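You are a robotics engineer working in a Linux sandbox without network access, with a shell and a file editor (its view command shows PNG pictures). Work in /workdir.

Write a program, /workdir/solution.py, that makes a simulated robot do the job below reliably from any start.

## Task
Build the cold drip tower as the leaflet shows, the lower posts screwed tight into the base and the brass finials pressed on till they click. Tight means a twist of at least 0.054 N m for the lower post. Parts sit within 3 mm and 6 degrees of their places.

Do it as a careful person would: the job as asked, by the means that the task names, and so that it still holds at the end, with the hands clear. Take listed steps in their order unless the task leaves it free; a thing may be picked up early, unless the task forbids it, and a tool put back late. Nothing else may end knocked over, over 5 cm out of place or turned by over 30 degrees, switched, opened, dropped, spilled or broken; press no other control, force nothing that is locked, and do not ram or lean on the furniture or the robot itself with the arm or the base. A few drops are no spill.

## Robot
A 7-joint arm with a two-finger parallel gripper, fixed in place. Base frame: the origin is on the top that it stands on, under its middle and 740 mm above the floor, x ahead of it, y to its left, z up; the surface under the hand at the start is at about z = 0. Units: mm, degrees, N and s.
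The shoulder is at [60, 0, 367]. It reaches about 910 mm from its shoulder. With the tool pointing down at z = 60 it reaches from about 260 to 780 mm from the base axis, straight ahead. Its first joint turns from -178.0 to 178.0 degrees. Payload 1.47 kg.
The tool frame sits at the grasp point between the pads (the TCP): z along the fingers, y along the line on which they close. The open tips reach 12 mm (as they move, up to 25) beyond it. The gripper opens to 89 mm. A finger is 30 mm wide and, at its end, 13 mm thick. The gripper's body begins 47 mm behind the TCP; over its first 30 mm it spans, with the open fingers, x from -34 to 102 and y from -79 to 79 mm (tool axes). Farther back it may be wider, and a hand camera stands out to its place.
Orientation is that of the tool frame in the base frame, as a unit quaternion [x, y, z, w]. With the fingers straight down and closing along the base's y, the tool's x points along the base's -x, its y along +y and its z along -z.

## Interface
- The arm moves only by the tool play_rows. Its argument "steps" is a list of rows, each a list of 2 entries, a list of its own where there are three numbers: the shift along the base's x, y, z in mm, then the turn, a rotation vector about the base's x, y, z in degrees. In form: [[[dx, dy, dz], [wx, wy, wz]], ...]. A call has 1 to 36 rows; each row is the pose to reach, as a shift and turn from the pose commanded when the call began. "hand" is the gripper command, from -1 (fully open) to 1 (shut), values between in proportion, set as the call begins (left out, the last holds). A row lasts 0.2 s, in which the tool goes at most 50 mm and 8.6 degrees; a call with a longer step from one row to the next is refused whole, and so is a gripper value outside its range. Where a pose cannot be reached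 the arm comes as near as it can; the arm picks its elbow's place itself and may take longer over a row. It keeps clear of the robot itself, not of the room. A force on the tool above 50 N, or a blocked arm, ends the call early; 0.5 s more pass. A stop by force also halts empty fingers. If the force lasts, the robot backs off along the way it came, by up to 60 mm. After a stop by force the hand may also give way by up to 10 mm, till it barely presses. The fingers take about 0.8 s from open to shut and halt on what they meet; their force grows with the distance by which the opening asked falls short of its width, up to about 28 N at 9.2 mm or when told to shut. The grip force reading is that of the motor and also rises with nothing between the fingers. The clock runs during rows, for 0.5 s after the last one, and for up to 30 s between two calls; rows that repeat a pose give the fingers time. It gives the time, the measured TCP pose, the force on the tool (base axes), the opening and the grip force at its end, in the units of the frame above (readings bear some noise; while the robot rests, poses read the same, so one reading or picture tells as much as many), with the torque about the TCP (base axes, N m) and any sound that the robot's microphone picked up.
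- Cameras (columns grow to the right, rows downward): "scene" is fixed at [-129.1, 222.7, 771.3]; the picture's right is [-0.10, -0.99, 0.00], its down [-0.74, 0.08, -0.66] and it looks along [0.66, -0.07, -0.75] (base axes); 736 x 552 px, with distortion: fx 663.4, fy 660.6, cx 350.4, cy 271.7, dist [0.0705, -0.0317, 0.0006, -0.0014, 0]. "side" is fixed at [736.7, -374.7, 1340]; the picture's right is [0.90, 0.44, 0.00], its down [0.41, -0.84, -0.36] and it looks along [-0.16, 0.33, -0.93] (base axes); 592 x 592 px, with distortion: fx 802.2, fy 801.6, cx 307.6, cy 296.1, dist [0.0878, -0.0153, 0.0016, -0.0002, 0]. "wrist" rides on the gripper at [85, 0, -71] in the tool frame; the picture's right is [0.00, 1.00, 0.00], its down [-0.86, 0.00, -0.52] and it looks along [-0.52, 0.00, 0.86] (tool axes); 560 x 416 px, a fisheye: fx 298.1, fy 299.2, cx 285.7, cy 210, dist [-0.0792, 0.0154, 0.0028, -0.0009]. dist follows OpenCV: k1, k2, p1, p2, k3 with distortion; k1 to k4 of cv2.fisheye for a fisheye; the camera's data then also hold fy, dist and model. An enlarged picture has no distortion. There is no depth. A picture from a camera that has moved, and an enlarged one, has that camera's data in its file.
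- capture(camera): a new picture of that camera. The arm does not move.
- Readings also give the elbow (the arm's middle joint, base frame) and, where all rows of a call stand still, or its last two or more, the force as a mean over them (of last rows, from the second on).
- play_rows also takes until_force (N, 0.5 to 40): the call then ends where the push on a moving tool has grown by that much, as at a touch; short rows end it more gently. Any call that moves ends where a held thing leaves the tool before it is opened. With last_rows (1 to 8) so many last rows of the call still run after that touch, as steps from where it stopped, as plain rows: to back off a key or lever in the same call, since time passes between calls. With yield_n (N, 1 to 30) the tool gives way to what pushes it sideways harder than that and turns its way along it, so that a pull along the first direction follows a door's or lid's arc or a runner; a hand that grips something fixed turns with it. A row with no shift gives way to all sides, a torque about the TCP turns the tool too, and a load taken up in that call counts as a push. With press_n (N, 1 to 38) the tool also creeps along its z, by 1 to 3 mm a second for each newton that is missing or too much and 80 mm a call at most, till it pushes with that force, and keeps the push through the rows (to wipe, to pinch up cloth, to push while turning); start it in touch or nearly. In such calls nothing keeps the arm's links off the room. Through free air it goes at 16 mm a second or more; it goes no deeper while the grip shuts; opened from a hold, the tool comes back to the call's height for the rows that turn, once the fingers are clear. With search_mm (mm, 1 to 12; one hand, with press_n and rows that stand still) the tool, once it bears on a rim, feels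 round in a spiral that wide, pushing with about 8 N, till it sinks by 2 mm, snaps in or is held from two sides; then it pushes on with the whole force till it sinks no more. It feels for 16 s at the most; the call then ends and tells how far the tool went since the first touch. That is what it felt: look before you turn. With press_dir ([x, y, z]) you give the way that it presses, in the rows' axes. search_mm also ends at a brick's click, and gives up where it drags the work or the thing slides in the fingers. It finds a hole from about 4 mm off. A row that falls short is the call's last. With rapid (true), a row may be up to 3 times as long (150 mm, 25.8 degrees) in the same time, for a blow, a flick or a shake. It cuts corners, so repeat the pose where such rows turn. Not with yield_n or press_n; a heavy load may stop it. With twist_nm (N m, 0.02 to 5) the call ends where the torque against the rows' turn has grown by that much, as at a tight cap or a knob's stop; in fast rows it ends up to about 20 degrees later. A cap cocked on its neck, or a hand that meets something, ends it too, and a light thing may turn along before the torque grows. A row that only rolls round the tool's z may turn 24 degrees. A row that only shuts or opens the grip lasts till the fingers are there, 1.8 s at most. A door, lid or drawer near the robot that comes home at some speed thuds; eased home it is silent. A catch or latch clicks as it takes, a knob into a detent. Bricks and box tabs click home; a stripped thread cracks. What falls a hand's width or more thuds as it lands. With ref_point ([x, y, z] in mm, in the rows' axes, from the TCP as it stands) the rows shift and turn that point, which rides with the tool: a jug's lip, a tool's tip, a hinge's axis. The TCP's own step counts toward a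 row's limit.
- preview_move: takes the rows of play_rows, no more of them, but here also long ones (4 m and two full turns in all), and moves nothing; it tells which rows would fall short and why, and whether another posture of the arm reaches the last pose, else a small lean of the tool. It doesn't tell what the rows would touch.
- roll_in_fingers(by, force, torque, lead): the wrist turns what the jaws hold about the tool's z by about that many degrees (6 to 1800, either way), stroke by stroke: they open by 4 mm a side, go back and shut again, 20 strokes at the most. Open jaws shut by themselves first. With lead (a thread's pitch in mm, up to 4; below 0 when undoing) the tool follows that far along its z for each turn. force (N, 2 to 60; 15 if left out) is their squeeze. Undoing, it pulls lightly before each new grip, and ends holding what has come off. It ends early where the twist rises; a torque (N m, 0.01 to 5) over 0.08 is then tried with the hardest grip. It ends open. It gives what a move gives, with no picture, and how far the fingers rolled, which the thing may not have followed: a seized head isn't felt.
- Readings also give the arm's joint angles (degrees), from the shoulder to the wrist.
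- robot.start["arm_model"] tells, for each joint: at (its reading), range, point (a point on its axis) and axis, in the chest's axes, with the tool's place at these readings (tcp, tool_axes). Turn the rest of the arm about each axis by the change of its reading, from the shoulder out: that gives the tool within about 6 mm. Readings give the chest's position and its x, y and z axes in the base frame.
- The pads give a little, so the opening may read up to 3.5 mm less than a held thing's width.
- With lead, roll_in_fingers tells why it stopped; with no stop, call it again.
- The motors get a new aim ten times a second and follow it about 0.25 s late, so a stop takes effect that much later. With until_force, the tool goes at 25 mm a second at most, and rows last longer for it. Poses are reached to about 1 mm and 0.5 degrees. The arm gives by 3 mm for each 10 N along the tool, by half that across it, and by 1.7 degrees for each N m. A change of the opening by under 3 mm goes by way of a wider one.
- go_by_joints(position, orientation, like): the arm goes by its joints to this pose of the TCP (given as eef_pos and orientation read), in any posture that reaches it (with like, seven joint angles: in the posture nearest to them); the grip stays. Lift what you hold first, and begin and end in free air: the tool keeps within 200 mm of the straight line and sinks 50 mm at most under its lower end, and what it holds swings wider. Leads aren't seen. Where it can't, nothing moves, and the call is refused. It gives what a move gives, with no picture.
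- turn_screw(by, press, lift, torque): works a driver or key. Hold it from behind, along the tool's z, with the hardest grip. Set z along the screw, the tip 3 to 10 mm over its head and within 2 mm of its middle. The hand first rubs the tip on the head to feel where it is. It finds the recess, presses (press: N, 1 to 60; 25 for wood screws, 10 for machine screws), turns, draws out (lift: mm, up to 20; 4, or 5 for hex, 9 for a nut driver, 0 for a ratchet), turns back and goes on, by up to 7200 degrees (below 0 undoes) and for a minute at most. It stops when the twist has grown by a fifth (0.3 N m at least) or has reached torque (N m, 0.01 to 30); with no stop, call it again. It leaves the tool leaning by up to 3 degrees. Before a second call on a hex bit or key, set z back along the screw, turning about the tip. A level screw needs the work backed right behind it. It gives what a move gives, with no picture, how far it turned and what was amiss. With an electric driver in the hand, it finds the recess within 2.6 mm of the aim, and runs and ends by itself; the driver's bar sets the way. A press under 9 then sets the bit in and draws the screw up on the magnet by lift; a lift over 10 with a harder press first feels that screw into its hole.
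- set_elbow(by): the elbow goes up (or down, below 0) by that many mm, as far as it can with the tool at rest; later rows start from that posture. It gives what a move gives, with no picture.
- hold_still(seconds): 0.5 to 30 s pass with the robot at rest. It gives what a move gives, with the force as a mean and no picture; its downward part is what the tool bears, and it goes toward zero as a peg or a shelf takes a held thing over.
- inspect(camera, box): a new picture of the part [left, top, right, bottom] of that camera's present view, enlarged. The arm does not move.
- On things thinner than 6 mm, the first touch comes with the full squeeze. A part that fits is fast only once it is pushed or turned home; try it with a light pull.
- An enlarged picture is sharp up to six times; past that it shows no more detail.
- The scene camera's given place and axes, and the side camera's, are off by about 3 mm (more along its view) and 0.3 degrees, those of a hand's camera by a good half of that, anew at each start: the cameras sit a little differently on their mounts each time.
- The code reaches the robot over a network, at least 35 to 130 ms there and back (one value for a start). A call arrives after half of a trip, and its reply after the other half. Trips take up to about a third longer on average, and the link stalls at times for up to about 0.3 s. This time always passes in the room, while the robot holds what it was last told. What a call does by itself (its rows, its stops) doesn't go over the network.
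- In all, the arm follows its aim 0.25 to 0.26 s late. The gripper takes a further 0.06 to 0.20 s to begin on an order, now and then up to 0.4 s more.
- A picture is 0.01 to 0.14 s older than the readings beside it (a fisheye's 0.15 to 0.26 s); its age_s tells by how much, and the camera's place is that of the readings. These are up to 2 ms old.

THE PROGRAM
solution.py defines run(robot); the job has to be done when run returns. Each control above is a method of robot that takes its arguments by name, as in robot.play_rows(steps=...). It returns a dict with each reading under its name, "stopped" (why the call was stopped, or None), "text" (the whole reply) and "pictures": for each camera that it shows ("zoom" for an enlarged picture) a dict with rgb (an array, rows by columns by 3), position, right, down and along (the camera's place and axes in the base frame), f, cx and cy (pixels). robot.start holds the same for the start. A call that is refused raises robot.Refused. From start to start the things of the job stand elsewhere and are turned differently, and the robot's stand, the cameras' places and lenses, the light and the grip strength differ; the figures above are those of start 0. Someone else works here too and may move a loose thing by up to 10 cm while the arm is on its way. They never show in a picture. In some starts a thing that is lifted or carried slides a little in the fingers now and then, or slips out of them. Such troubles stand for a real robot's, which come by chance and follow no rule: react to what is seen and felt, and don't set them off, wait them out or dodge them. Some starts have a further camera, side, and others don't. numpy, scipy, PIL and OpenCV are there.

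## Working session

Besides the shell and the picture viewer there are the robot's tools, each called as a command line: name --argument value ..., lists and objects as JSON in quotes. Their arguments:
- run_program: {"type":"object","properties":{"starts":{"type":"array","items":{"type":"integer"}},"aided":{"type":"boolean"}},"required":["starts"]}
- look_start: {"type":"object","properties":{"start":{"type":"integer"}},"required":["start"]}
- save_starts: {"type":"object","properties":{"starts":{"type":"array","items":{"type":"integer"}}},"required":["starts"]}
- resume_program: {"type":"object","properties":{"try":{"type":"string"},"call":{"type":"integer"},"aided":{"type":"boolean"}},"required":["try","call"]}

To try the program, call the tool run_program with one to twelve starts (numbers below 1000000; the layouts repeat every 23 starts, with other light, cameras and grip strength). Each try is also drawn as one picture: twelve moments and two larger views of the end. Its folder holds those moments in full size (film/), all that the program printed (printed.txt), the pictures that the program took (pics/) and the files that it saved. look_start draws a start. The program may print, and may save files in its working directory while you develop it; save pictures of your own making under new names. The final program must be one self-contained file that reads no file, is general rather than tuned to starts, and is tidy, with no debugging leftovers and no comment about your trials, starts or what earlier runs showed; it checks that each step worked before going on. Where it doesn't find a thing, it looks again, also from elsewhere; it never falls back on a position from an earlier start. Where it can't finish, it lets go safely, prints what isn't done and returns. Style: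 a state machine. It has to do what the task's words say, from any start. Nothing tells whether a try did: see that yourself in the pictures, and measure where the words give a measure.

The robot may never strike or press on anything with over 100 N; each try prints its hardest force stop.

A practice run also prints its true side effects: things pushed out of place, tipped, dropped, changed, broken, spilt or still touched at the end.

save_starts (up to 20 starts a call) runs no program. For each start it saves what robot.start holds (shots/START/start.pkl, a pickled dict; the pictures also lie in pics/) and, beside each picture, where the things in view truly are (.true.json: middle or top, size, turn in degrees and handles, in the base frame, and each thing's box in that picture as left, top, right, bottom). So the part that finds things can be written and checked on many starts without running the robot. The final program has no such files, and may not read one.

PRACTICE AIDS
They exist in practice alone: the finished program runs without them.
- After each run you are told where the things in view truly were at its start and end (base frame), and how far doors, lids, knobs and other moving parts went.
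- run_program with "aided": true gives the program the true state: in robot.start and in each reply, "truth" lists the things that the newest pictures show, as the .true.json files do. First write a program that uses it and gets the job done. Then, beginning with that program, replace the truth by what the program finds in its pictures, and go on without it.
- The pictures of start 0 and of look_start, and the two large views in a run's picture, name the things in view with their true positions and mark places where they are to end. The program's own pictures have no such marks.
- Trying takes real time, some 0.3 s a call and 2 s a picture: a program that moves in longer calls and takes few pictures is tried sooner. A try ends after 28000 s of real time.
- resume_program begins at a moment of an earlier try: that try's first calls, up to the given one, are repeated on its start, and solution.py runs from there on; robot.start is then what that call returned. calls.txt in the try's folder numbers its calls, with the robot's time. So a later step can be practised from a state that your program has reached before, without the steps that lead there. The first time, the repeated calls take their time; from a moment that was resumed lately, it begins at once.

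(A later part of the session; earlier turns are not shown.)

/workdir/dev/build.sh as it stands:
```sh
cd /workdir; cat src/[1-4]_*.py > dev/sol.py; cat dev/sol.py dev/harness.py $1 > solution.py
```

run_program --starts '[112,113,114,115,116,117,118,119,120,121,122,131]' --aided false

```text
start 112: the program ran to its end; ended at 1163 s after 481 calls; force stops 0; side effects: none; picture: runs/043_start112/film.png
truly, at the start (base frame, mm): upper post middle [575.0, 193.0, 62.0], turned 0.0 degrees; upper post middle [625.0, 193.0, 62.0], turned 0.0 degrees; upper post middle [675.0, 193.0, 62.0], turned 0.0 degrees; wide holed shelf middle [250.0, 11.0, 30.0], turned 0.0 degrees; narrow holed shelf middle [830.0, 11.0, 30.0], turned 0.0 degrees; small glass carafe middle [383.0, -55.0, 46.0], turned 156.0 degrees; grounds glass middle [674.0, -76.0, 44.0], turned -37.0 degrees; ceramic filter middle [376.0, 263.0, 27.0], turned 2.0 degrees; drip spreader middle [223.0, 248.0, 21.0], turned -112.0 degrees; brass drip valve middle [758.0, 202.0, 35.0], turned -57.0 degrees; water glass middle [647.0, 257.0, 43.0], turned 82.0 degrees; walnut tower lid middle [857.0, 216.0, 27.0], turned 143.0 degrees; lower post middle [405.0, 193.0, 76.0], turned 0.0 degrees; brass finial middle [705.0, 155.0, 24.0], turned -120.0 degrees; lower post middle [455.0, 193.0, 76.0], turned 0.0 degrees; brass finial middle [377.0, 146.0, 24.0], turned -26.0 degrees
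truly, at the end (base frame, mm): upper post middle [540.0, 78.0, 178.0], turned 0.0 degrees; upper post middle [489.0, -8.0, 178.0], turned -29.0 degrees; upper post middle [590.0, -8.0, 178.0], turned -1.0 degrees; wide holed shelf middle [539.0, 21.0, 124.0], turned 0.0 degrees; narrow holed shelf middle [540.0, 21.0, 212.0], turned 120.0 degrees; small glass carafe middle [539.0, 21.0, 57.0], turned 156.0 degrees; grounds glass middle [540.0, 21.0, 130.0], turned -6.0 degrees; ceramic filter middle [540.0, 22.0, 130.0], turned 4.0 degrees; drip spreader middle [540.0, 22.0, 166.0], turned 151.0 degrees; brass drip valve middle [541.0, 21.0, 209.0], turned -42.0 degrees; water glass middle [541.0, 20.0, 261.0], turned 52.0 degrees; walnut tower lid middle [541.0, 21.0, 312.0], turned 143.0 degrees; lower post middle [590.0, -8.0, 83.0], turned 2.0 degrees; brass finial middle [590.0, -8.0, 229.0], turned -150.0 degrees; lower post middle [489.0, -8.0, 83.0], turned 17.0 degrees; brass finial middle [490.0, -8.0, 229.0], turned -26.0 degrees
The tower is built.

start 113: the program ran to its end; ended at 1306 s after 529 calls; force stops 0; side effects: none; picture: runs/043_start113/film.png
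truly, at the start (base frame, mm): upper post middle [575.0, 193.0, 62.0], turned 0.0 degrees; upper post middle [625.0, 193.0, 62.0], turned 0.0 degrees; upper post middle [675.0, 193.0, 62.0], turned 0.0 degrees; wide holed shelf middle [250.0, 11.0, 30.0], turned 0.0 degrees; narrow holed shelf middle [830.0, 11.0, 30.0], turned 0.0 degrees; small glass carafe middle [361.0, -22.0, 46.0], turned 0.0 degrees; grounds glass middle [330.0, 132.0, 44.0], turned -73.0 degrees; ceramic filter middle [218.0, 235.0, 34.0], turned 120.0 degrees; drip spreader middle [310.0, 241.0, 23.0], turned 97.0 degrees; brass drip valve middle [659.0, -38.0, 35.0], turned 106.0 degrees; water glass middle [638.0, 287.0, 43.0], turned -157.0 degrees; walnut tower lid middle [865.0, 184.0, 27.0], turned -94.0 degrees; lower post middle [405.0, 193.0, 76.0], turned 0.0 degrees; brass finial middle [766.0, 108.0, 24.0], turned -70.0 degrees; lower post middle [455.0, 193.0, 76.0], turned 0.0 degrees; brass finial middle [428.0, 112.0, 24.0], turned -57.0 degrees
truly, at the end (base frame, mm): upper post middle [540.0, 78.0, 178.0], turned -6.0 degrees; upper post middle [489.0, -9.0, 178.0], turned -9.0 degrees; upper post middle [590.0, -9.0, 178.0], turned -45.0 degrees; wide holed shelf middle [539.0, 20.0, 124.0], turned 0.0 degrees; narrow holed shelf middle [540.0, 20.0, 212.0], turned 120.0 degrees; small glass carafe middle [540.0, 20.0, 57.0], turned 0.0 degrees; grounds glass middle [539.0, 19.0, 130.0], turned -66.0 degrees; ceramic filter middle [540.0, 20.0, 130.0], turned 93.0 degrees; drip spreader middle [540.0, 19.0, 166.0], turned 44.0 degrees; brass drip valve middle [539.0, 20.0, 209.0], turned 105.0 degrees; water glass middle [540.0, 21.0, 261.0], turned -151.0 degrees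; walnut tower lid middle [540.0, 21.0, 312.0], turned -121.0 degrees; lower post middle [590.0, -9.0, 83.0], turned -3.0 degrees; brass finial middle [590.0, -9.0, 229.0], turned -56.0 degrees; lower post middle [490.0, -9.0, 83.0], turned 13.0 degrees; brass finial middle [540.0, 78.0, 229.0], turned -47.0 degrees
Setback in carry: the part left the fingers
Setback in lift: the part left the fingers
Setback in carry: the part left the fingers
The tower is built.

start 114: the program ran to its end; ended at 1135 s after 453 calls; force stops 0; side effects: none; picture: runs/043_start114/film.png
truly, at the start (base frame, mm): upper post middle [543.0, -270.0, 62.0], turned -45.0 degrees; upper post middle [578.0, -305.0, 62.0], turned -45.0 degrees; upper post middle [614.0, -341.0, 62.0], turned -45.0 degrees; wide holed shelf middle [185.0, -169.0, 30.0], turned -45.0 degrees; narrow holed shelf middle [595.0, -579.0, 30.0], turned -45.0 degrees; small glass carafe middle [262.0, -305.0, 46.0], turned -4.0 degrees; grounds glass middle [380.0, -203.0, 43.0], turned -138.0 degrees; ceramic filter middle [238.0, -3.0, 34.0], turned 20.0 degrees; drip spreader middle [327.0, -30.0, 23.0], turned 142.0 degrees; brass drip valve middle [675.0, -341.0, 35.0], turned 50.0 degrees; water glass middle [500.0, -449.0, 55.0], turned -125.0 degrees; walnut tower lid middle [680.0, -443.0, 27.0], turned 148.0 degrees; lower post middle [423.0, -150.0, 76.0], turned -45.0 degrees; brass finial middle [421.0, -514.0, 24.0], turned -90.0 degrees; lower post middle [458.0, -185.0, 76.0], turned -45.0 degrees; brass finial middle [422.0, -66.0, 12.0], turned 30.0 degrees
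truly, at the end (base frame, mm): upper post middle [437.0, -326.0, 178.0], turned -45.0 degrees; upper post middle [341.0, -352.0, 178.0], turned -60.0 degrees; upper post middle [412.0, -423.0, 178.0], turned -105.0 degrees; wide holed shelf middle [397.0, -368.0, 124.0], turned -45.0 degrees; narrow holed shelf middle [397.0, -367.0, 212.0], turned 75.0 degrees; small glass carafe middle [397.0, -367.0, 57.0], turned -19.0 degrees; grounds glass middle [397.0, -368.0, 130.0], turned -179.0 degrees; ceramic filter middle [397.0, -368.0, 130.0], turned 4.0 degrees; drip spreader middle [398.0, -367.0, 166.0], turned 112.0 degrees; brass drip valve middle [396.0, -367.0, 209.0], turned 20.0 degrees; water glass middle [396.0, -368.0, 261.0], turned -111.0 degrees; walnut tower lid middle [396.0, -368.0, 312.0], turned 148.0 degrees; lower post middle [341.0, -352.0, 83.0], turned -43.0 degrees; brass finial middle [438.0, -326.0, 229.0], turned -31.0 degrees; lower post middle [412.0, -423.0, 83.0], turned -102.0 degrees; brass finial middle [341.0, -352.0, 229.0], turned 30.0 degrees
The tower is built.

start 115: the program ran to its end; ended at 1137 s after 481 calls; force stops 0; side effects: none; picture: runs/043_start115/film.png
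truly, at the start (base frame, mm): upper post middle [575.0, 193.0, 62.0], turned 0.0 degrees; upper post middle [625.0, 193.0, 62.0], turned 0.0 degrees; upper post middle [675.0, 193.0, 62.0], turned 0.0 degrees; wide holed shelf middle [250.0, 11.0, 30.0], turned 0.0 degrees; narrow holed shelf middle [830.0, 11.0, 30.0], turned 0.0 degrees; small glass carafe middle [376.0, 5.0, 46.0], turned 178.0 degrees; grounds glass middle [390.0, 83.0, 46.0], turned 0.0 degrees; ceramic filter middle [296.0, 122.0, 34.0], turned 108.0 degrees; drip spreader middle [244.0, 205.0, 23.0], turned 118.0 degrees; brass drip valve middle [535.0, 149.0, 35.0], turned -90.0 degrees; water glass middle [649.0, 267.0, 43.0], turned -93.0 degrees; walnut tower lid middle [845.0, 184.0, 27.0], turned 43.0 degrees; lower post middle [405.0, 193.0, 76.0], turned 0.0 degrees; brass finial middle [361.0, 232.0, 24.0], turned 35.0 degrees; lower post middle [455.0, 193.0, 76.0], turned 0.0 degrees; brass finial middle [527.0, 227.0, 24.0], turned 116.0 degrees
truly, at the end (base frame, mm): upper post middle [540.0, 78.0, 178.0], turned -30.0 degrees; upper post middle [489.0, -8.0, 178.0], turned 0.0 degrees; upper post middle [590.0, -9.0, 178.0], turned 15.0 degrees; wide holed shelf middle [539.0, 21.0, 124.0], turned 0.0 degrees; narrow holed shelf middle [540.0, 21.0, 212.0], turned 120.0 degrees; small glass carafe middle [540.0, 20.0, 57.0], turned 160.0 degrees; grounds glass middle [539.0, 21.0, 130.0], turned 0.0 degrees; ceramic filter middle [539.0, 21.0, 130.0], turned 87.0 degrees; drip spreader middle [540.0, 21.0, 166.0], turned 54.0 degrees; brass drip valve middle [540.0, 21.0, 209.0], turned -147.0 degrees; water glass middle [541.0, 21.0, 261.0], turned -123.0 degrees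; walnut tower lid middle [540.0, 20.0, 312.0], turned 58.0 degrees; lower post middle [590.0, -9.0, 83.0], turned 3.0 degrees; brass finial middle [489.0, -8.0, 229.0], turned -25.0 degrees; lower post middle [489.0, -8.0, 83.0], turned 17.0 degrees; brass finial middle [540.0, 78.0, 229.0], turned 116.0 degrees
Setback in approach: the filter is not where it was seen
The tower is built.

start 116: the program ran to its end; ended at 1172 s after 513 calls; force stops 0; side effects: none; picture: runs/043_start116/film.png
truly, at the start (base frame, mm): upper post middle [543.0, -270.0, 62.0], turned -45.0 degrees; upper post middle [578.0, -305.0, 62.0], turned -45.0 degrees; upper post middle [614.0, -341.0, 62.0], turned -45.0 degrees; wide holed shelf middle [185.0, -169.0, 30.0], turned -45.0 degrees; narrow holed shelf middle [595.0, -579.0, 30.0], turned -45.0 degrees; small glass carafe middle [239.0, -331.0, 46.0], turned -117.0 degrees; grounds glass middle [379.0, -184.0, 44.0], turned -67.0 degrees; ceramic filter middle [457.0, -92.0, 28.0], turned -134.0 degrees; drip spreader middle [296.0, -59.0, 23.0], turned 180.0 degrees; brass drip valve middle [434.0, -504.0, 35.0], turned -5.0 degrees; water glass middle [568.0, -443.0, 55.0], turned 40.0 degrees; walnut tower lid middle [693.0, -509.0, 27.0], turned 132.0 degrees; lower post middle [423.0, -150.0, 76.0], turned -45.0 degrees; brass finial middle [346.0, -18.0, 24.0], turned 97.0 degrees; lower post middle [458.0, -185.0, 76.0], turned -45.0 degrees; brass finial middle [600.0, -393.0, 24.0], turned 81.0 degrees
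truly, at the end (base frame, mm): upper post middle [437.0, -326.0, 178.0], turned -45.0 degrees; upper post middle [340.0, -351.0, 178.0], turned -54.0 degrees; upper post middle [411.0, -422.0, 178.0], turned -30.0 degrees; wide holed shelf middle [396.0, -367.0, 124.0], turned -45.0 degrees; narrow holed shelf middle [396.0, -367.0, 212.0], turned -45.0 degrees; small glass carafe middle [397.0, -367.0, 57.0], turned -132.0 degrees; grounds glass middle [396.0, -367.0, 130.0], turned -107.0 degrees; ceramic filter middle [396.0, -368.0, 130.0], turned -154.0 degrees; drip spreader middle [397.0, -367.0, 166.0], turned 135.0 degrees; brass drip valve middle [396.0, -367.0, 209.0], turned 39.0 degrees; water glass middle [397.0, -367.0, 261.0], turned 40.0 degrees; walnut tower lid middle [397.0, -368.0, 312.0], turned -82.0 degrees; lower post middle [411.0, -423.0, 83.0], turned -103.0 degrees; brass finial middle [437.0, -325.0, 229.0], turned 40.0 degrees; lower post middle [437.0, -326.0, 83.0], turned -52.0 degrees; brass finial middle [411.0, -422.0, 229.0], turned 28.0 degrees
Setback in lift: the part slid in the fingers
Setback in lift: the part left the fingers
The tower is built.

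start 117: the program ran to its end; ended at 1488 s after 721 calls; force stops 0; side effects: none; picture: runs/043_start117/film.png
truly, at the start (base frame, mm): upper post middle [575.0, 193.0, 62.0], turned 0.0 degrees; upper post middle [625.0, 193.0, 62.0], turned 0.0 degrees; upper post middle [675.0, 193.0, 62.0], turned 0.0 degrees; wide holed shelf middle [250.0, 11.0, 30.0], turned 0.0 degrees; narrow holed shelf middle [830.0, 11.0, 30.0], turned 0.0 degrees; small glass carafe middle [398.0, -64.0, 46.0], turned 30.0 degrees; grounds glass middle [397.0, 117.0, 43.0], turned -44.0 degrees; ceramic filter middle [205.0, 231.0, 34.0], turned 102.0 degrees; drip spreader middle [343.0, 224.0, 23.0], turned -59.0 degrees; brass drip valve middle [495.0, 310.0, 23.0], turned -170.0 degrees; water glass middle [679.0, -68.0, 55.0], turned 74.0 degrees; walnut tower lid middle [747.0, 183.0, 27.0], turned -26.0 degrees; lower post middle [405.0, 193.0, 76.0], turned 0.0 degrees; brass finial middle [441.0, 33.0, 24.0], turned 87.0 degrees; lower post middle [455.0, 193.0, 76.0], turned 0.0 degrees; brass finial middle [702.0, 59.0, 24.0], turned -45.0 degrees
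truly, at the end (base frame, mm): upper post middle [541.0, 78.0, 178.0], turned -7.0 degrees; upper post middle [490.0, -9.0, 178.0], turned -17.0 degrees; upper post middle [590.0, -9.0, 178.0], turned -59.0 degrees; wide holed shelf middle [540.0, 20.0, 124.0], turned 0.0 degrees; narrow holed shelf middle [540.0, 20.0, 212.0], turned -120.0 degrees; small glass carafe middle [541.0, 21.0, 57.0], turned 29.0 degrees; grounds glass middle [539.0, 20.0, 130.0], turned -84.0 degrees; ceramic filter middle [539.0, 21.0, 130.0], turned 54.0 degrees; drip spreader middle [540.0, 20.0, 166.0], turned -116.0 degrees; brass drip valve middle [540.0, 20.0, 209.0], turned -5.0 degrees; water glass middle [541.0, 20.0, 261.0], turned 124.0 degrees; walnut tower lid middle [541.0, 20.0, 312.0], turned -26.0 degrees; lower post middle [490.0, -8.0, 83.0], turned 13.0 degrees; brass finial middle [590.0, -9.0, 229.0], turned -82.0 degrees; lower post middle [590.0, -9.0, 83.0], turned -57.0 degrees; brass finial middle [541.0, 78.0, 229.0], turned -6.0 degrees
Setback in approach: the carafe is not where it was seen
Setback in approach: the lower post is not where it was seen
Setback in seat: the narrow shelf does not go into its seat
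The tower is built.

start 118: the program ran to its end; ended at 1128 s after 462 calls; force stops 0; side effects: none; picture: runs/043_start118/film.png
truly, at the start (base frame, mm): upper post middle [575.0, 193.0, 62.0], turned 0.0 degrees; upper post middle [625.0, 193.0, 62.0], turned 0.0 degrees; upper post middle [675.0, 193.0, 62.0], turned 0.0 degrees; wide holed shelf middle [250.0, 11.0, 30.0], turned 0.0 degrees; narrow holed shelf middle [830.0, 11.0, 30.0], turned 0.0 degrees; small glass carafe middle [402.0, -10.0, 46.0], turned 75.0 degrees; grounds glass middle [390.0, 83.0, 46.0], turned 0.0 degrees; ceramic filter middle [251.0, 236.0, 34.0], turned -23.0 degrees; drip spreader middle [301.0, 143.0, 23.0], turned -163.0 degrees; brass drip valve middle [679.0, -67.0, 35.0], turned 166.0 degrees; water glass middle [900.0, 143.0, 55.0], turned 149.0 degrees; walnut tower lid middle [777.0, 150.0, 27.0], turned 165.0 degrees; lower post middle [405.0, 193.0, 76.0], turned 0.0 degrees; brass finial middle [365.0, 264.0, 12.0], turned 122.0 degrees; lower post middle [455.0, 193.0, 76.0], turned 0.0 degrees; brass finial middle [402.0, -99.0, 9.0], turned -18.0 degrees
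truly, at the end (base frame, mm): upper post middle [540.0, 78.0, 178.0], turned 0.0 degrees; upper post middle [490.0, -8.0, 178.0], turned -15.0 degrees; upper post middle [590.0, -8.0, 178.0], turned -15.0 degrees; wide holed shelf middle [540.0, 21.0, 124.0], turned 0.0 degrees; narrow holed shelf middle [540.0, 21.0, 212.0], turned 120.0 degrees; small glass carafe middle [541.0, 21.0, 57.0], turned 75.0 degrees; grounds glass middle [540.0, 21.0, 130.0], turned 0.0 degrees; ceramic filter middle [541.0, 21.0, 130.0], turned -53.0 degrees; drip spreader middle [540.0, 20.0, 166.0], turned 152.0 degrees; brass drip valve middle [540.0, 21.0, 209.0], turned -149.0 degrees; water glass middle [541.0, 21.0, 261.0], turned 149.0 degrees; walnut tower lid middle [541.0, 21.0, 312.0], turned -179.0 degrees; lower post middle [590.0, -9.0, 83.0], turned 2.0 degrees; brass finial middle [540.0, 78.0, 229.0], turned 152.0 degrees; lower post middle [490.0, -8.0, 83.0], turned 18.0 degrees; brass finial middle [590.0, -8.0, 229.0], turned 34.0 degrees
The tower is built.

start 119: the program ran to its end; ended at 1296 s after 593 calls; force stops 0; side effects: none; picture: runs/043_start119/film.png
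truly, at the start (base frame, mm): upper post middle [575.0, 193.0, 62.0], turned 0.0 degrees; upper post middle [625.0, 193.0, 62.0], turned 0.0 degrees; upper post middle [675.0, 193.0, 62.0], turned 0.0 degrees; wide holed shelf middle [250.0, 11.0, 30.0], turned 0.0 degrees; narrow holed shelf middle [830.0, 11.0, 30.0], turned 0.0 degrees; small glass carafe middle [393.0, -53.0, 46.0], turned 121.0 degrees; grounds glass middle [299.0, 301.0, 27.0], turned -5.0 degrees; ceramic filter middle [416.0, 242.0, 34.0], turned 159.0 degrees; drip spreader middle [209.0, 228.0, 23.0], turned -54.0 degrees; brass drip valve middle [624.0, 280.0, 14.0], turned -33.0 degrees; water glass middle [681.0, 129.0, 55.0], turned -22.0 degrees; walnut tower lid middle [822.0, 201.0, 27.0], turned -119.0 degrees; lower post middle [405.0, 193.0, 76.0], turned 0.0 degrees; brass finial middle [395.0, 25.0, 24.0], turned 120.0 degrees; lower post middle [455.0, 193.0, 76.0], turned 0.0 degrees; brass finial middle [479.0, -91.0, 12.0], turned 83.0 degrees
truly, at the end (base frame, mm): upper post middle [540.0, 79.0, 178.0], turned 0.0 degrees; upper post middle [489.0, -8.0, 178.0], turned -15.0 degrees; upper post middle [590.0, -8.0, 178.0], turned -45.0 degrees; wide holed shelf middle [540.0, 20.0, 124.0], turned 0.0 degrees; narrow holed shelf middle [539.0, 21.0, 212.0], turned 120.0 degrees; small glass carafe middle [540.0, 20.0, 57.0], turned 151.0 degrees; grounds glass middle [540.0, 21.0, 130.0], turned 7.0 degrees; ceramic filter middle [540.0, 22.0, 130.0], turned 130.0 degrees; drip spreader middle [540.0, 21.0, 166.0], turned -99.0 degrees; brass drip valve middle [539.0, 22.0, 209.0], turned -38.0 degrees; water glass middle [538.0, 22.0, 261.0], turned -8.0 degrees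; walnut tower lid middle [538.0, 22.0, 312.0], turned -117.0 degrees; lower post middle [590.0, -8.0, 83.0], turned -58.0 degrees; brass finial middle [540.0, 79.0, 229.0], turned 98.0 degrees; lower post middle [489.0, -8.0, 83.0], turned 18.0 degrees; brass finial middle [489.0, -8.0, 229.0], turned 108.0 degrees
Setback in lift: the part left the fingers
The tower is built.

start 120: the program ran to its end; ended at 1182 s after 510 calls; force stops 0; side effects: none; picture: runs/043_start120/film.png
truly, at the start (base frame, mm): upper post middle [575.0, 193.0, 62.0], turned 0.0 degrees; upper post middle [625.0, 193.0, 62.0], turned 0.0 degrees; upper post middle [675.0, 193.0, 62.0], turned 0.0 degrees; wide holed shelf middle [250.0, 11.0, 30.0], turned 0.0 degrees; narrow holed shelf middle [830.0, 11.0, 30.0], turned 0.0 degrees; small glass carafe middle [381.0, 24.0, 46.0], turned -151.0 degrees; grounds glass middle [407.0, 136.0, 44.0], turned 101.0 degrees; ceramic filter middle [164.0, 199.0, 34.0], turned -102.0 degrees; drip spreader middle [261.0, 185.0, 23.0], turned -59.0 degrees; brass drip valve middle [723.0, 155.0, 35.0], turned 77.0 degrees; water glass middle [675.0, 47.0, 55.0], turned -98.0 degrees; walnut tower lid middle [790.0, 138.0, 27.0], turned -178.0 degrees; lower post middle [405.0, 193.0, 76.0], turned 0.0 degrees; brass finial middle [663.0, 129.0, 24.0], turned 16.0 degrees; lower post middle [455.0, 193.0, 76.0], turned 0.0 degrees; brass finial middle [354.0, 230.0, 24.0], turned -106.0 degrees
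truly, at the end (base frame, mm): upper post middle [540.0, 79.0, 178.0], turned 0.0 degrees; upper post middle [490.0, -9.0, 178.0], turned -9.0 degrees; upper post middle [591.0, -9.0, 178.0], turned 0.0 degrees; wide holed shelf middle [540.0, 21.0, 124.0], turned 0.0 degrees; narrow holed shelf middle [540.0, 21.0, 212.0], turned -119.0 degrees; small glass carafe middle [541.0, 20.0, 57.0], turned -150.0 degrees; grounds glass middle [540.0, 21.0, 130.0], turned 41.0 degrees; ceramic filter middle [541.0, 20.0, 130.0], turned -146.0 degrees; drip spreader middle [540.0, 21.0, 166.0], turned -119.0 degrees; brass drip valve middle [540.0, 20.0, 209.0], turned 75.0 degrees; water glass middle [540.0, 20.0, 261.0], turned -159.0 degrees; walnut tower lid middle [541.0, 20.0, 312.0], turned -165.0 degrees; lower post middle [591.0, -8.0, 83.0], turned -67.0 degrees; brass finial middle [591.0, -9.0, 229.0], turned -47.0 degrees; lower post middle [540.0, 79.0, 83.0], turned -10.0 degrees; brass finial middle [540.0, 79.0, 229.0], turned -166.0 degrees
Setback in lift: the part slid in the fingers
Setback in recover: the part left the fingers
Setback in approach: the water glass is not where it was seen
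The tower is built.

start 121: the program ran to its end; ended at 1125 s after 452 calls; force stops 0; side effects: none; picture: runs/043_start121/film.png
truly, at the start (base frame, mm): upper post middle [543.0, -270.0, 62.0], turned -45.0 degrees; upper post middle [578.0, -305.0, 62.0], turned -45.0 degrees; upper post middle [614.0, -341.0, 62.0], turned -45.0 degrees; wide holed shelf middle [185.0, -169.0, 30.0], turned -45.0 degrees; narrow holed shelf middle [595.0, -579.0, 30.0], turned -45.0 degrees; small glass carafe middle [232.0, -290.0, 46.0], turned -152.0 degrees; grounds glass middle [346.0, -131.0, 44.0], turned 135.0 degrees; ceramic filter middle [452.0, -84.0, 28.0], turned 152.0 degrees; drip spreader middle [255.0, 40.0, 20.0], turned 165.0 degrees; brass drip valve middle [467.0, -527.0, 35.0], turned -13.0 degrees; water glass middle [631.0, -257.0, 43.0], turned -100.0 degrees; walnut tower lid middle [735.0, -457.0, 27.0], turned 102.0 degrees; lower post middle [423.0, -150.0, 76.0], turned -45.0 degrees; brass finial middle [388.0, -62.0, 24.0], turned 57.0 degrees; lower post middle [458.0, -185.0, 76.0], turned -45.0 degrees; brass finial middle [385.0, -518.0, 12.0], turned 119.0 degrees
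truly, at the end (base frame, mm): upper post middle [437.0, -326.0, 178.0], turned -45.0 degrees; upper post middle [340.0, -352.0, 178.0], turned -59.0 degrees; upper post middle [411.0, -423.0, 178.0], turned -30.0 degrees; wide holed shelf middle [397.0, -367.0, 124.0], turned -45.0 degrees; narrow holed shelf middle [396.0, -366.0, 212.0], turned 75.0 degrees; small glass carafe middle [397.0, -367.0, 57.0], turned 179.0 degrees; grounds glass middle [396.0, -367.0, 130.0], turned 105.0 degrees; ceramic filter middle [396.0, -367.0, 130.0], turned 62.0 degrees; drip spreader middle [396.0, -367.0, 166.0], turned 74.0 degrees; brass drip valve middle [397.0, -366.0, 209.0], turned 17.0 degrees; water glass middle [397.0, -366.0, 261.0], turned -130.0 degrees; walnut tower lid middle [396.0, -366.0, 312.0], turned 147.0 degrees; lower post middle [340.0, -352.0, 83.0], turned -43.0 degrees; brass finial middle [437.0, -326.0, 229.0], turned 12.0 degrees; lower post middle [412.0, -423.0, 83.0], turned -43.0 degrees; brass finial middle [340.0, -352.0, 229.0], turned 164.0 degrees
The tower is built.

start 122: the program ran to its end; ended at 1386 s after 597 calls; force stops 0; side effects: none; picture: runs/043_start122/film.png
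truly, at the start (base frame, mm): upper post middle [543.0, -270.0, 62.0], turned -45.0 degrees; upper post middle [578.0, -305.0, 62.0], turned -45.0 degrees; upper post middle [614.0, -341.0, 62.0], turned -45.0 degrees; wide holed shelf middle [185.0, -169.0, 30.0], turned -45.0 degrees; narrow holed shelf middle [595.0, -579.0, 30.0], turned -45.0 degrees; small glass carafe middle [267.0, -284.0, 46.0], turned -45.0 degrees; grounds glass middle [395.0, -194.0, 44.0], turned 124.0 degrees; ceramic filter middle [476.0, -274.0, 34.0], turned -17.0 degrees; drip spreader middle [296.0, -23.0, 23.0], turned 31.0 degrees; brass drip valve middle [652.0, -392.0, 35.0], turned -163.0 degrees; water glass middle [563.0, -389.0, 55.0], turned 46.0 degrees; walnut tower lid middle [714.0, -517.0, 27.0], turned 7.0 degrees; lower post middle [423.0, -150.0, 76.0], turned -45.0 degrees; brass finial middle [324.0, -151.0, 24.0], turned -61.0 degrees; lower post middle [458.0, -185.0, 76.0], turned -45.0 degrees; brass finial middle [204.0, -304.0, 24.0], turned 128.0 degrees
truly, at the end (base frame, mm): upper post middle [436.0, -326.0, 178.0], turned -45.0 degrees; upper post middle [340.0, -353.0, 178.0], turned -52.0 degrees; upper post middle [411.0, -423.0, 178.0], turned -75.0 degrees; wide holed shelf middle [396.0, -367.0, 124.0], turned -45.0 degrees; narrow holed shelf middle [396.0, -367.0, 212.0], turned -45.0 degrees; small glass carafe middle [396.0, -368.0, 57.0], turned -60.0 degrees; grounds glass middle [396.0, -367.0, 130.0], turned 79.0 degrees; ceramic filter middle [396.0, -367.0, 130.0], turned -47.0 degrees; drip spreader middle [395.0, -368.0, 166.0], turned 16.0 degrees; brass drip valve middle [396.0, -368.0, 209.0], turned -174.0 degrees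; water glass middle [396.0, -368.0, 261.0], turned 49.0 degrees; walnut tower lid middle [396.0, -369.0, 312.0], turned 142.0 degrees; lower post middle [411.0, -423.0, 83.0], turned -29.0 degrees; brass finial middle [411.0, -423.0, 229.0], turned 34.0 degrees; lower post middle [437.0, -326.0, 83.0], turned -72.0 degrees; brass finial middle [340.0, -353.0, 229.0], turned 130.0 degrees
Setback in carry: the part slid in the fingers
Setback in recover: the part left the fingers
Setback in carry: the part left the fingers
Setback in carry: the part left the fingers
The tower is built.

start 131: the program ran to its end; ended at 1753 s after 791 calls; force stops 0; side effects: none; picture: runs/043_start131/film.png
truly, at the start (base frame, mm): upper post middle [575.0, 193.0, 62.0], turned 0.0 degrees; upper post middle [625.0, 193.0, 62.0], turned 0.0 degrees; upper post middle [675.0, 193.0, 62.0], turned 0.0 degrees; wide holed shelf middle [250.0, 11.0, 30.0], turned 0.0 degrees; narrow holed shelf middle [830.0, 11.0, 30.0], turned 0.0 degrees; small glass carafe middle [390.0, -12.0, 46.0], turned 0.0 degrees; grounds glass middle [365.0, 61.0, 43.0], turned -122.0 degrees; ceramic filter middle [355.0, 186.0, 34.0], turned -101.0 degrees; drip spreader middle [201.0, 219.0, 23.0], turned 151.0 degrees; brass drip valve middle [748.0, 150.0, 35.0], turned -167.0 degrees; water glass middle [681.0, 58.0, 55.0], turned 97.0 degrees; walnut tower lid middle [843.0, 220.0, 27.0], turned -89.0 degrees; lower post middle [405.0, 193.0, 76.0], turned 0.0 degrees; brass finial middle [262.0, 166.0, 24.0], turned -5.0 degrees; lower post middle [455.0, 193.0, 76.0], turned 0.0 degrees; brass finial middle [632.0, -87.0, 12.0], turned 40.0 degrees
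truly, at the end (base frame, mm): upper post middle [539.0, 79.0, 178.0], turned 12.0 degrees; upper post middle [489.0, -9.0, 178.0], turned -9.0 degrees; upper post middle [590.0, -8.0, 178.0], turned -9.0 degrees; wide holed shelf middle [539.0, 20.0, 124.0], turned 0.0 degrees; narrow holed shelf middle [540.0, 21.0, 212.0], turned 0.0 degrees; small glass carafe middle [539.0, 20.0, 57.0], turned 0.0 degrees; grounds glass middle [539.0, 21.0, 130.0], turned -121.0 degrees; ceramic filter middle [539.0, 21.0, 130.0], turned -148.0 degrees; drip spreader middle [539.0, 21.0, 166.0], turned 118.0 degrees; brass drip valve middle [540.0, 20.0, 209.0], turned -127.0 degrees; water glass middle [540.0, 20.0, 261.0], turned 110.0 degrees; walnut tower lid middle [539.0, 21.0, 312.0], turned -76.0 degrees; lower post middle [590.0, -8.0, 83.0], turned -28.0 degrees; brass finial middle [590.0, -8.0, 229.0], turned 64.0 degrees; lower post middle [489.0, -9.0, 83.0], turned -4.0 degrees; brass finial middle [489.0, -9.0, 229.0], turned 68.0 degrees
Setback in screw: the post does not come tight
Setback in lift: the part left the fingers
Setback in seat: the narrow shelf does not go into its seat
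Setback in seat: the part slid in the fingers
Setback in recover: the part left the fingers
Setback in carry: the narrow shelf is not seen in the fingers
Setback in carry: the part left the fingers
The tower is built.
```

```bash
cd /workdir; grep -n "roll_in" runs/043_start131/calls.txt | cut -c1-220; echo; grep "roll_in" runs/043_start118/calls.txt | cut -c1-220; sed -n 60,135p runs/043_start131/calls.txt | cut -c1-120 | tr '\n' '|'
```

```text
66:66 197.3 s roll_in_fingers
67:67 209.9 s roll_in_fingers
88:88 309.5 s roll_in_fingers
89:89 327.8 s roll_in_fingers
90:90 357.1 s roll_in_fingers
116:116 407.7 s roll_in_fingers
117:117 420.4 s roll_in_fingers
140:140 515.3 s roll_in_fingers
141:141 534.8 s roll_in_fingers
142:142 547.9 s roll_in_fingers

67 202.2 s roll_in_fingers
68 213.7 s roll_in_fingers
89 312.0 s roll_in_fingers
90 323.5 s roll_in_fingers
117 428.2 s roll_in_fingers
118 447.4 s roll_in_fingers
119 459.3 s roll_in_fingers
60 122.3 s play_rows|61 125.2 s play_rows|62 126.6 s hold_still|63 126.7 s inspect|64 128.1 s play_rows|65 129.9 s play_rows|66 197.3 s roll_in_fingers|67 209.9 s roll_in_fingers|68 211.6 s play_rows|69 213.4 s play_rows|70 214.8 s hold_still|71 214.9 s inspect|72 218.5 s go_by_joints|73 219.7 s play_rows|74 221.1 s hold_still|75 221.1 s inspect|76 223.2 s play_rows|77 224.6 s hold_still|78 224.7 s inspect|79 226.8 s play_rows|80 228.6 s play_rows|81 230.8 s play_rows|82 232.5 s play_rows|83 236.1 s play_rows|84 237.4 s hold_still|85 237.5 s inspect|86 239.0 s play_rows|87 240.8 s play_rows|88 309.5 s roll_in_fingers|89 327.8 s roll_in_fingers|90 357.1 s roll_in_fingers|91 358.7 s play_rows|92 360.5 s play_rows|93 364.1 s go_by_joints|94 365.7 s play_rows|95 367.1 s hold_still|96 367.2 s inspect|97 370.8 s go_by_joints|98 372.4 s go_by_joints|99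 373.8 s hold_still|100 374.0 s inspect|101 376.6 s go_by_joints|102 377.9 s hold_still|103 378.0 s inspect|104 379.9 s go_by_joints|105 381.3 s hold_still|106 381.4 s inspect|107 385.4 s play_rows|108 386.9 s go_by_joints|109 388.3 s hold_still|110 388.4 s inspect|111 390.4 s play_rows|112 391.8 s hold_still|113 391.9 s inspect|114 394.9 s play_rows|115 396.7 s play_rows|116 407.7 s roll_in_fingers|117 420.4 s roll_in_fingers|118 422.1 s play_rows|119 424.0 s play_rows|120 425.4 s hold_still|121 425.5 s inspect|122 427.9 s go_by_joints|123 429.9 s play_rows|124 431.3 s hold_still|125 431.4 s inspect|126 433.3 s play_rows|127 434.7 s hold_still|128 434.8 s inspect|129 436.7 s play_rows|130 438.5 s play_rows|131 440.8 s play_rows|132 442.4 s play_rows|133 444.4 s play_rows|134 448.0 s play_rows|135 450.2 s play_rows|
```

View /workdir/runs/043_start131/film.png

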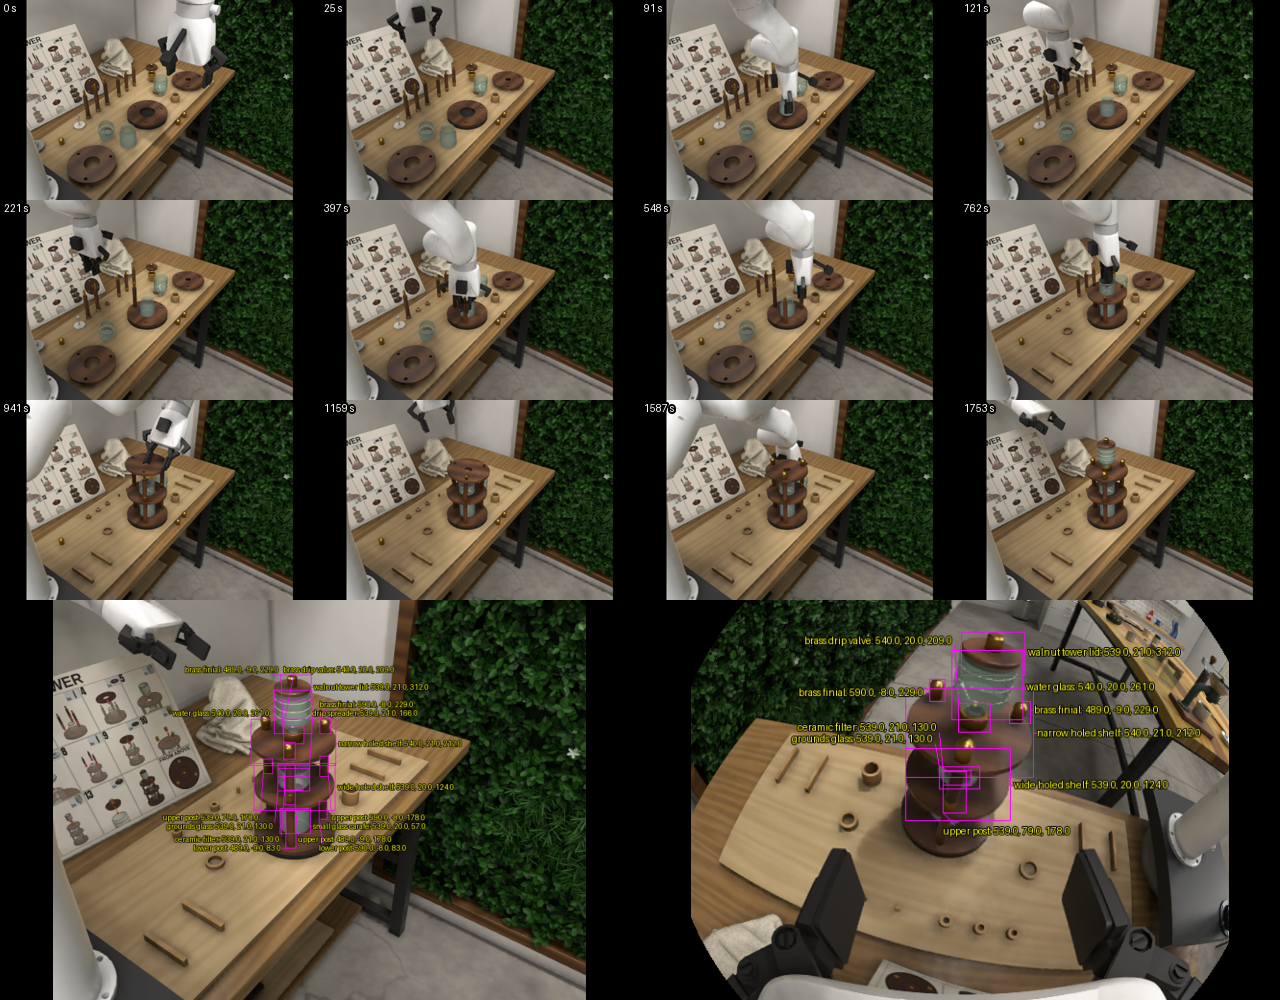

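```bash
cd /workdir && cat > tmp/hook.py <<'E'
SETBACKS_PER_STEP = 10
E
sh dev/build.sh tmp/hook.py; cat dev/sum.sh
```

```text
# sh dev/sum.sh RUN [shape]: one line for each decision
grep -E "^(Set|SET|make_way|examine|screw|search|give_up|review|Traceback)|@ (plan|FORCED|drops|found)|slid|heard|roll_in" runs/$1/log.txt | python3 -c "
import sys,re
sh=sys.argv[1] if len(sys.argv)>1 else None
for l in sys.stdin:
    l=re.sub(r' real \d+| cpu [\d.]+','',l.strip())
    if '@ found' in l:
        F=re.findall(r\"\('([^']*)', \[([^]]*)\], (\d+)\)\",l); l='found '+'; '.join('%s %s T%s'%(n,c.replace('.0','').replace(' ',''),t) for n,c,t in F if (sh and sh in n) or int(t)>3)+' '+re.search(r'missing \[[^]]*\]',l).group(0)
    elif 'roll_in' in l: l=re.sub(r\"roll_in_fingers \{'by': (-?\d+)[^}]*\}\",r'roll\1',re.sub(r' q \[[^]]*\]','',l))
    elif 'heard' in l: l=' '.join(l.split()[:1])+' '+re.search(r'heard[^;]*',l).group(0)
    print(l[:230])
" $2
```

run_program --starts '[131,117,122]' --aided true

```text
start 131: the program ran to its end; ended at 1656 s after 648 calls; force stops 0; side effects: none; picture: runs/044_start131/film.png
truly, at the start (base frame, mm): upper post middle [575.0, 193.0, 62.0], turned 0.0 degrees; upper post middle [625.0, 193.0, 62.0], turned 0.0 degrees; upper post middle [675.0, 193.0, 62.0], turned 0.0 degrees; wide holed shelf middle [250.0, 11.0, 30.0], turned 0.0 degrees; narrow holed shelf middle [830.0, 11.0, 30.0], turned 0.0 degrees; small glass carafe middle [390.0, -12.0, 46.0], turned 0.0 degrees; grounds glass middle [365.0, 61.0, 43.0], turned -122.0 degrees; ceramic filter middle [355.0, 186.0, 34.0], turned -101.0 degrees; drip spreader middle [201.0, 219.0, 23.0], turned 151.0 degrees; brass drip valve middle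 [748.0, 150.0, 35.0], turned -167.0 degrees; water glass middle [681.0, 58.0, 55.0], turned 97.0 degrees; walnut tower lid middle [843.0, 220.0, 27.0], turned -89.0 degrees; lower post middle [405.0, 193.0, 76.0], turned 0.0 degrees; brass finial middle [262.0, 166.0, 24.0], turned -5.0 degrees; lower post middle [455.0, 193.0, 76.0], turned 0.0 degrees; brass finial middle [632.0, -87.0, 12.0], turned 40.0 degrees
truly, at the end (base frame, mm): upper post middle [539.0, 79.0, 178.0], turned 4.0 degrees; upper post middle [490.0, -9.0, 178.0], turned -17.0 degrees; upper post middle [590.0, -8.0, 178.0], turned 5.0 degrees; wide holed shelf middle [540.0, 20.0, 124.0], turned 0.0 degrees; narrow holed shelf middle [540.0, 21.0, 212.0], turned 0.0 degrees; small glass carafe middle [540.0, 20.0, 57.0], turned 25.0 degrees; grounds glass middle [539.0, 19.0, 130.0], turned -130.0 degrees; ceramic filter middle [539.0, 18.0, 130.0], turned -139.0 degrees; drip spreader middle [539.0, 19.0, 166.0], turned 129.0 degrees; brass drip valve middle [540.0, 20.0, 209.0], turned -131.0 degrees; water glass middle [541.0, 20.0, 261.0], turned 78.0 degrees; walnut tower lid middle [541.0, 20.0, 312.0], turned -79.0 degrees; lower post middle [490.0, -9.0, 83.0], turned 15.0 degrees; brass finial middle [539.0, 79.0, 229.0], turned -45.0 degrees; lower post middle [539.0, 79.0, 83.0], turned 7.0 degrees; brass finial middle [490.0, -9.0, 229.0], turned 73.0 degrees
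Setback in carry: the part left the fingers
Setback in approach: the lower post is not where it was seen
Setback in approach: the spreader is not where it was seen
Setback in lift: the part left the fingers
Setback in grasp: the fingers met something on their way to the finial
The tower is built.
sim 1656 real 2764 cpu 442

start 117: the program ran to its end; ended at 1294 s after 535 calls; force stops 0; side effects: none; picture: runs/044_start117/film.png
truly, at the start (base frame, mm): upper post middle [575.0, 193.0, 62.0], turned 0.0 degrees; upper post middle [625.0, 193.0, 62.0], turned 0.0 degrees; upper post middle [675.0, 193.0, 62.0], turned 0.0 degrees; wide holed shelf middle [250.0, 11.0, 30.0], turned 0.0 degrees; narrow holed shelf middle [830.0, 11.0, 30.0], turned 0.0 degrees; small glass carafe middle [398.0, -64.0, 46.0], turned 30.0 degrees; grounds glass middle [397.0, 117.0, 43.0], turned -44.0 degrees; ceramic filter middle [205.0, 231.0, 34.0], turned 102.0 degrees; drip spreader middle [343.0, 224.0, 23.0], turned -59.0 degrees; brass drip valve middle [495.0, 310.0, 23.0], turned -170.0 degrees; water glass middle [679.0, -68.0, 55.0], turned 74.0 degrees; walnut tower lid middle [747.0, 183.0, 27.0], turned -26.0 degrees; lower post middle [405.0, 193.0, 76.0], turned 0.0 degrees; brass finial middle [441.0, 33.0, 24.0], turned 87.0 degrees; lower post middle [455.0, 193.0, 76.0], turned 0.0 degrees; brass finial middle [702.0, 59.0, 24.0], turned -45.0 degrees
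truly, at the end (base frame, mm): upper post middle [539.0, 79.0, 178.0], turned 2.0 degrees; upper post middle [490.0, -8.0, 178.0], turned -17.0 degrees; upper post middle [590.0, -8.0, 178.0], turned -15.0 degrees; wide holed shelf middle [540.0, 21.0, 124.0], turned 0.0 degrees; narrow holed shelf middle [540.0, 21.0, 212.0], turned -120.0 degrees; small glass carafe middle [539.0, 20.0, 57.0], turned 60.0 degrees; grounds glass middle [541.0, 21.0, 130.0], turned -88.0 degrees; ceramic filter middle [542.0, 21.0, 130.0], turned 55.0 degrees; drip spreader middle [541.0, 20.0, 166.0], turned -119.0 degrees; brass drip valve middle [539.0, 22.0, 209.0], turned -7.0 degrees; water glass middle [540.0, 22.0, 261.0], turned 104.0 degrees; walnut tower lid middle [540.0, 22.0, 312.0], turned -26.0 degrees; lower post middle [590.0, -8.0, 83.0], turned -73.0 degrees; brass finial middle [590.0, -8.0, 229.0], turned -137.0 degrees; lower post middle [490.0, -9.0, 83.0], turned 17.0 degrees; brass finial middle [539.0, 79.0, 229.0], turned -15.0 degrees
The tower is built.
sim 1294 real 2277 cpu 312

start 122: the program ran to its end; ended at 1163 s after 495 calls; force stops 0; side effects: none; picture: runs/044_start122/film.png
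truly, at the start (base frame, mm): upper post middle [543.0, -270.0, 62.0], turned -45.0 degrees; upper post middle [578.0, -305.0, 62.0], turned -45.0 degrees; upper post middle [614.0, -341.0, 62.0], turned -45.0 degrees; wide holed shelf middle [185.0, -169.0, 30.0], turned -45.0 degrees; narrow holed shelf middle [595.0, -579.0, 30.0], turned -45.0 degrees; small glass carafe middle [267.0, -284.0, 46.0], turned -45.0 degrees; grounds glass middle [395.0, -194.0, 44.0], turned 124.0 degrees; ceramic filter middle [476.0, -274.0, 34.0], turned -17.0 degrees; drip spreader middle [296.0, -23.0, 23.0], turned 31.0 degrees; brass drip valve middle [652.0, -392.0, 35.0], turned -163.0 degrees; water glass middle [563.0, -389.0, 55.0], turned 46.0 degrees; walnut tower lid middle [714.0, -517.0, 27.0], turned 7.0 degrees; lower post middle [423.0, -150.0, 76.0], turned -45.0 degrees; brass finial middle [324.0, -151.0, 24.0], turned -61.0 degrees; lower post middle [458.0, -185.0, 76.0], turned -45.0 degrees; brass finial middle [204.0, -304.0, 24.0], turned 128.0 degrees
truly, at the end (base frame, mm): upper post middle [437.0, -327.0, 178.0], turned -37.0 degrees; upper post middle [340.0, -352.0, 178.0], turned -60.0 degrees; upper post middle [411.0, -423.0, 178.0], turned -81.0 degrees; wide holed shelf middle [396.0, -367.0, 124.0], turned -45.0 degrees; narrow holed shelf middle [396.0, -367.0, 212.0], turned -45.0 degrees; small glass carafe middle [396.0, -367.0, 57.0], turned -15.0 degrees; grounds glass middle [395.0, -367.0, 130.0], turned 81.0 degrees; ceramic filter middle [395.0, -368.0, 130.0], turned -72.0 degrees; drip spreader middle [396.0, -368.0, 166.0], turned 2.0 degrees; brass drip valve middle [396.0, -368.0, 209.0], turned 178.0 degrees; water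 glass middle [396.0, -368.0, 261.0], turned 45.0 degrees; walnut tower lid middle [395.0, -368.0, 312.0], turned -8.0 degrees; lower post middle [411.0, -423.0, 83.0], turned -27.0 degrees; brass finial middle [411.0, -423.0, 229.0], turned -51.0 degrees; lower post middle [340.0, -352.0, 83.0], turned -44.0 degrees; brass finial middle [340.0, -352.0, 229.0], turned 126.0 degrees
Setback in approach: the filter is not where it was seen
The tower is built.
sim 1163 real 2061 cpu 243
```

```bash
cd /workdir; cat dev/final.py; OMP_NUM_THREADS=1 python dev/final.py '044*'; sh dev/sum.sh 044_start131 | cut -c1-200 | head -90
```

```text
"""python dev/final.py RUNGLOB: true offsets from the nominal places at the last look"""
import sys; sys.path.insert(0,'/workdir/dev')
from data import *
INV={v.name:k for k,v in NAMES.items()}; A=[]
for r in sorted(glob.glob('/workdir/runs/'+sys.argv[1])):
    F=sorted(glob.glob(r+'/*review.pkl'),key=num)
    if not F: continue
    sc,_,_=scene_of(sorted(glob.glob(r+'/*scene.dat'),key=num)[0]); a=round(twist(np.eye(4),sc.base.pose)[5]/45)*45; B=turn(Z,a)@shift([540,20.6,12])
    T=[t for f in F for t in rd(f)['truth'] or []]; out=[]; row=[]
    for i,s in enumerate(STEPS):
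        c=Body(s.shape,B@shift(nominal_foot(i))).centre
        t=min([t for t in T if t['name']==INV[s.shape.name]],key=lambda t:norm(t['centre']-c),default=None)
        d=np.array(t['centre'])-c if t else np.full(3,np.nan)
        row.append(norm(d[:2]) if norm(d)<20 else np.nan); 
        if t and norm(d)<20 and (norm(d[:2])>1.8 or t['tilt']>1): out.append('%s %.1f T%d'%(s.shape.name[:5],norm(d[:2]),t['tilt']))
    A.append(row); print(r[-7:],out)
print(np.nanmax(A,0).round(1)); print(np.nanmean(A,0).round(1))
tart117 ['filte 2.0 T0']
tart122 []
tart131 ['groun 1.9 T0', 'filte 2.8 T0', 'sprea 1.9 T0']
[1.2 1.1 0.6 0.5 0.6 1.9 2.8 1.9 1.1 0.6 0.5 0.5 1.1 0.6 0.5 1.7 1.4 1.6]
[0.8 1.1 0.6 0.5 0.5 1.5 2.1 1.3 1.  0.5 0.5 0.4 1.1 0.6 0.5 1.1 1.1 1.4]
found grounds glass 365,61,43 T19 missing []
@ plan carafe [390. -12.  46.] T0 lean 0 hold [ 0.  0. 41.] cost 0.6
@ plan lower post [505. 192.  75.] T0 lean 0 hold [ 0. -0. 95.] cost 0.2
65 heard: thud 
SETBACK carry the part left the fingers
search 1 lower post
found grounds glass 367,60,43 T19; lower post 560,136,26 T81 missing []
@ plan lower post [455. 193.  74.] T0 lean 0 hold [ 0.  0. 95.] cost 0.3
screw 1 lower post
96 257 roll1500 [539.8, 78.5, 115.4] o 22.6 F [-0.4, 0.2, 0.5] fingers rolled: 1041.0 ; strokes: 8 ; stopped: the twist at the wrist rose to the torque asked for
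97 288 roll90 [540.2, 78.9, 115.7] o 22.6 F [0.1, 0.3, -0.4] fingers rolled: 90.0 ; strokes: 4
98 316 roll90 [540.1, 79.0, 114.8] o 22.6 F [1.1, -0.2, -0.4] fingers rolled: 63.0 ; strokes: 3 ; stopped: the twist at the wrist rose to the torque asked for
@ plan lower post [405. 193.  75.] T0 lean 0 hold [ 0.  0. 95.] cost 0.5
screw 2 lower post
119 429 roll1500 [489.6, -9.3, 115.0] o 22.8 F [0.6, 0.2, -0.5] fingers rolled: 1051.0 ; strokes: 8 ; stopped: the twist at the wrist rose to the torque asked for
120 440 roll90 [489.2, -9.4, 114.8] o 22.8 F [-0.1, 0.3, -0.3] fingers rolled: 2.0 ; strokes: 2 ; stopped: the twist at the wrist rose to the torque asked for
@ plan lower post [560. 136.  26.] T81 lean 75 hold [-46.   0.  34.] cost 5.5
SETBACK approach the lower post is not where it was seen
search 3 lower post
found grounds glass 367,60,43 T19; lower post 561,137,26 T81 missing []
@ plan lower post [561. 137.  26.] T81 lean 75 hold [-70.   0.  41.] cost 5.6
screw 3 lower post
170 610 roll1500 [590.5, -8.4, 117.3] o 22.7 F [0.4, 0.3, -0.3] fingers rolled: 1075.0 ; strokes: 8 ; stopped: the twist at the wrist rose to the torque asked for
171 628 roll90 [589.4, -8.4, 117.1] o 22.7 F [0.3, -0.2, 0.0] fingers rolled: 90.0 ; strokes: 3
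172 640 roll90 [589.6, -8.1, 116.8] o 22.7 F [0.5, 0.2, 0.6] fingers rolled: 2.0 ; strokes: 2 ; stopped: the twist at the wrist rose to the torque asked for
@ plan wide shelf [250.  11.  29.] T0 lean 0 hold [  0. -45.  23.] cost 0.9
@ plan grounds glass [367.  60.  43.] T19 lean -15 hold [11.  0. 61.] cost 1.0
@ plan filter [355. 186.  33.] T0 lean 0 hold [-0.  0. 62.] cost 4.1
@ plan spreader [201. 218.  22.] T0 lean 0 hold [ 0.  0. 36.] cost 2.2
SETBACK approach the spreader is not where it was seen
search 7 spreader
found  missing []
@ plan spreader [213. 191.  22.] T0 lean 0 hold [ 0. -0. 36.] cost 2.2
@ plan upper post [575. 193.  61.] T0 lean 0 hold [ 0.  0. 77.] cost 0.3
@ plan upper post [625. 193.  61.] T0 lean 0 hold [ 0.  0. 77.] cost 0.5
@ plan upper post [675. 193.  61.] T0 lean 0 hold [ 0. -0. 77.] cost 0.5
@ plan narrow shelf [830.  11.  29.] T0 lean -45 hold [ 16. -41.  21.] cost 4.8
@ plan finial [262. 165.  24.] T0 lean 0 hold [ 0.  0. 30.] cost 1.8
392 heard: snap 
@ plan finial [581. -90.  13.] T0 lean -15 hold [ 4. -0. 34.] cost 3.3
SETBACK lift the part left the fingers
search 13 finial
found finial 630,-60,20 T86 missing []
examine 13 finial
found finial 630,-60,20 T85 missing []
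@ plan finial [632. -88.  13.] T0 lean -15 hold [ 4.  0. 34.] cost 3.9
456 heard: snap 
make_way 14 finial
@ plan finial [630. -60.  20.] T85 lean 75 hold [-3. -0. 25.] cost 6.2
SETBACK grasp the fingers met something on their way to the finial
search 14 finial
found finial 632,-61,20 T86 missing []
examine 14 finial
found finial 633,-61,21 T85 missing []
make_way 14 finial
@ plan finial [633. -61.  21.] T85 lean -135 hold [21. -0. 10.] cost 9.2
search 14 finial
found finial 408,-62,20 T82 missing []
examine 14 finial
found finial 408,-61,21 T86 missing []
@ plan finial [408. -61.  21.] T86 lean -90 hold [21. -0. 22.] cost 7.3
561 heard: snap 
@ plan valve [748. 150.  34.] T0 lean 15 hold [-11.   0.  58.] cost 3.2
@ plan water glass [681.  58.  54.] T0 lean 0 hold [ 0.  0. 64.] cost 0.7
@ plan lid [844. 221.  23.] T0 lean 45 hold [-27.  -0.  36.] cost 5.5
review None False
```

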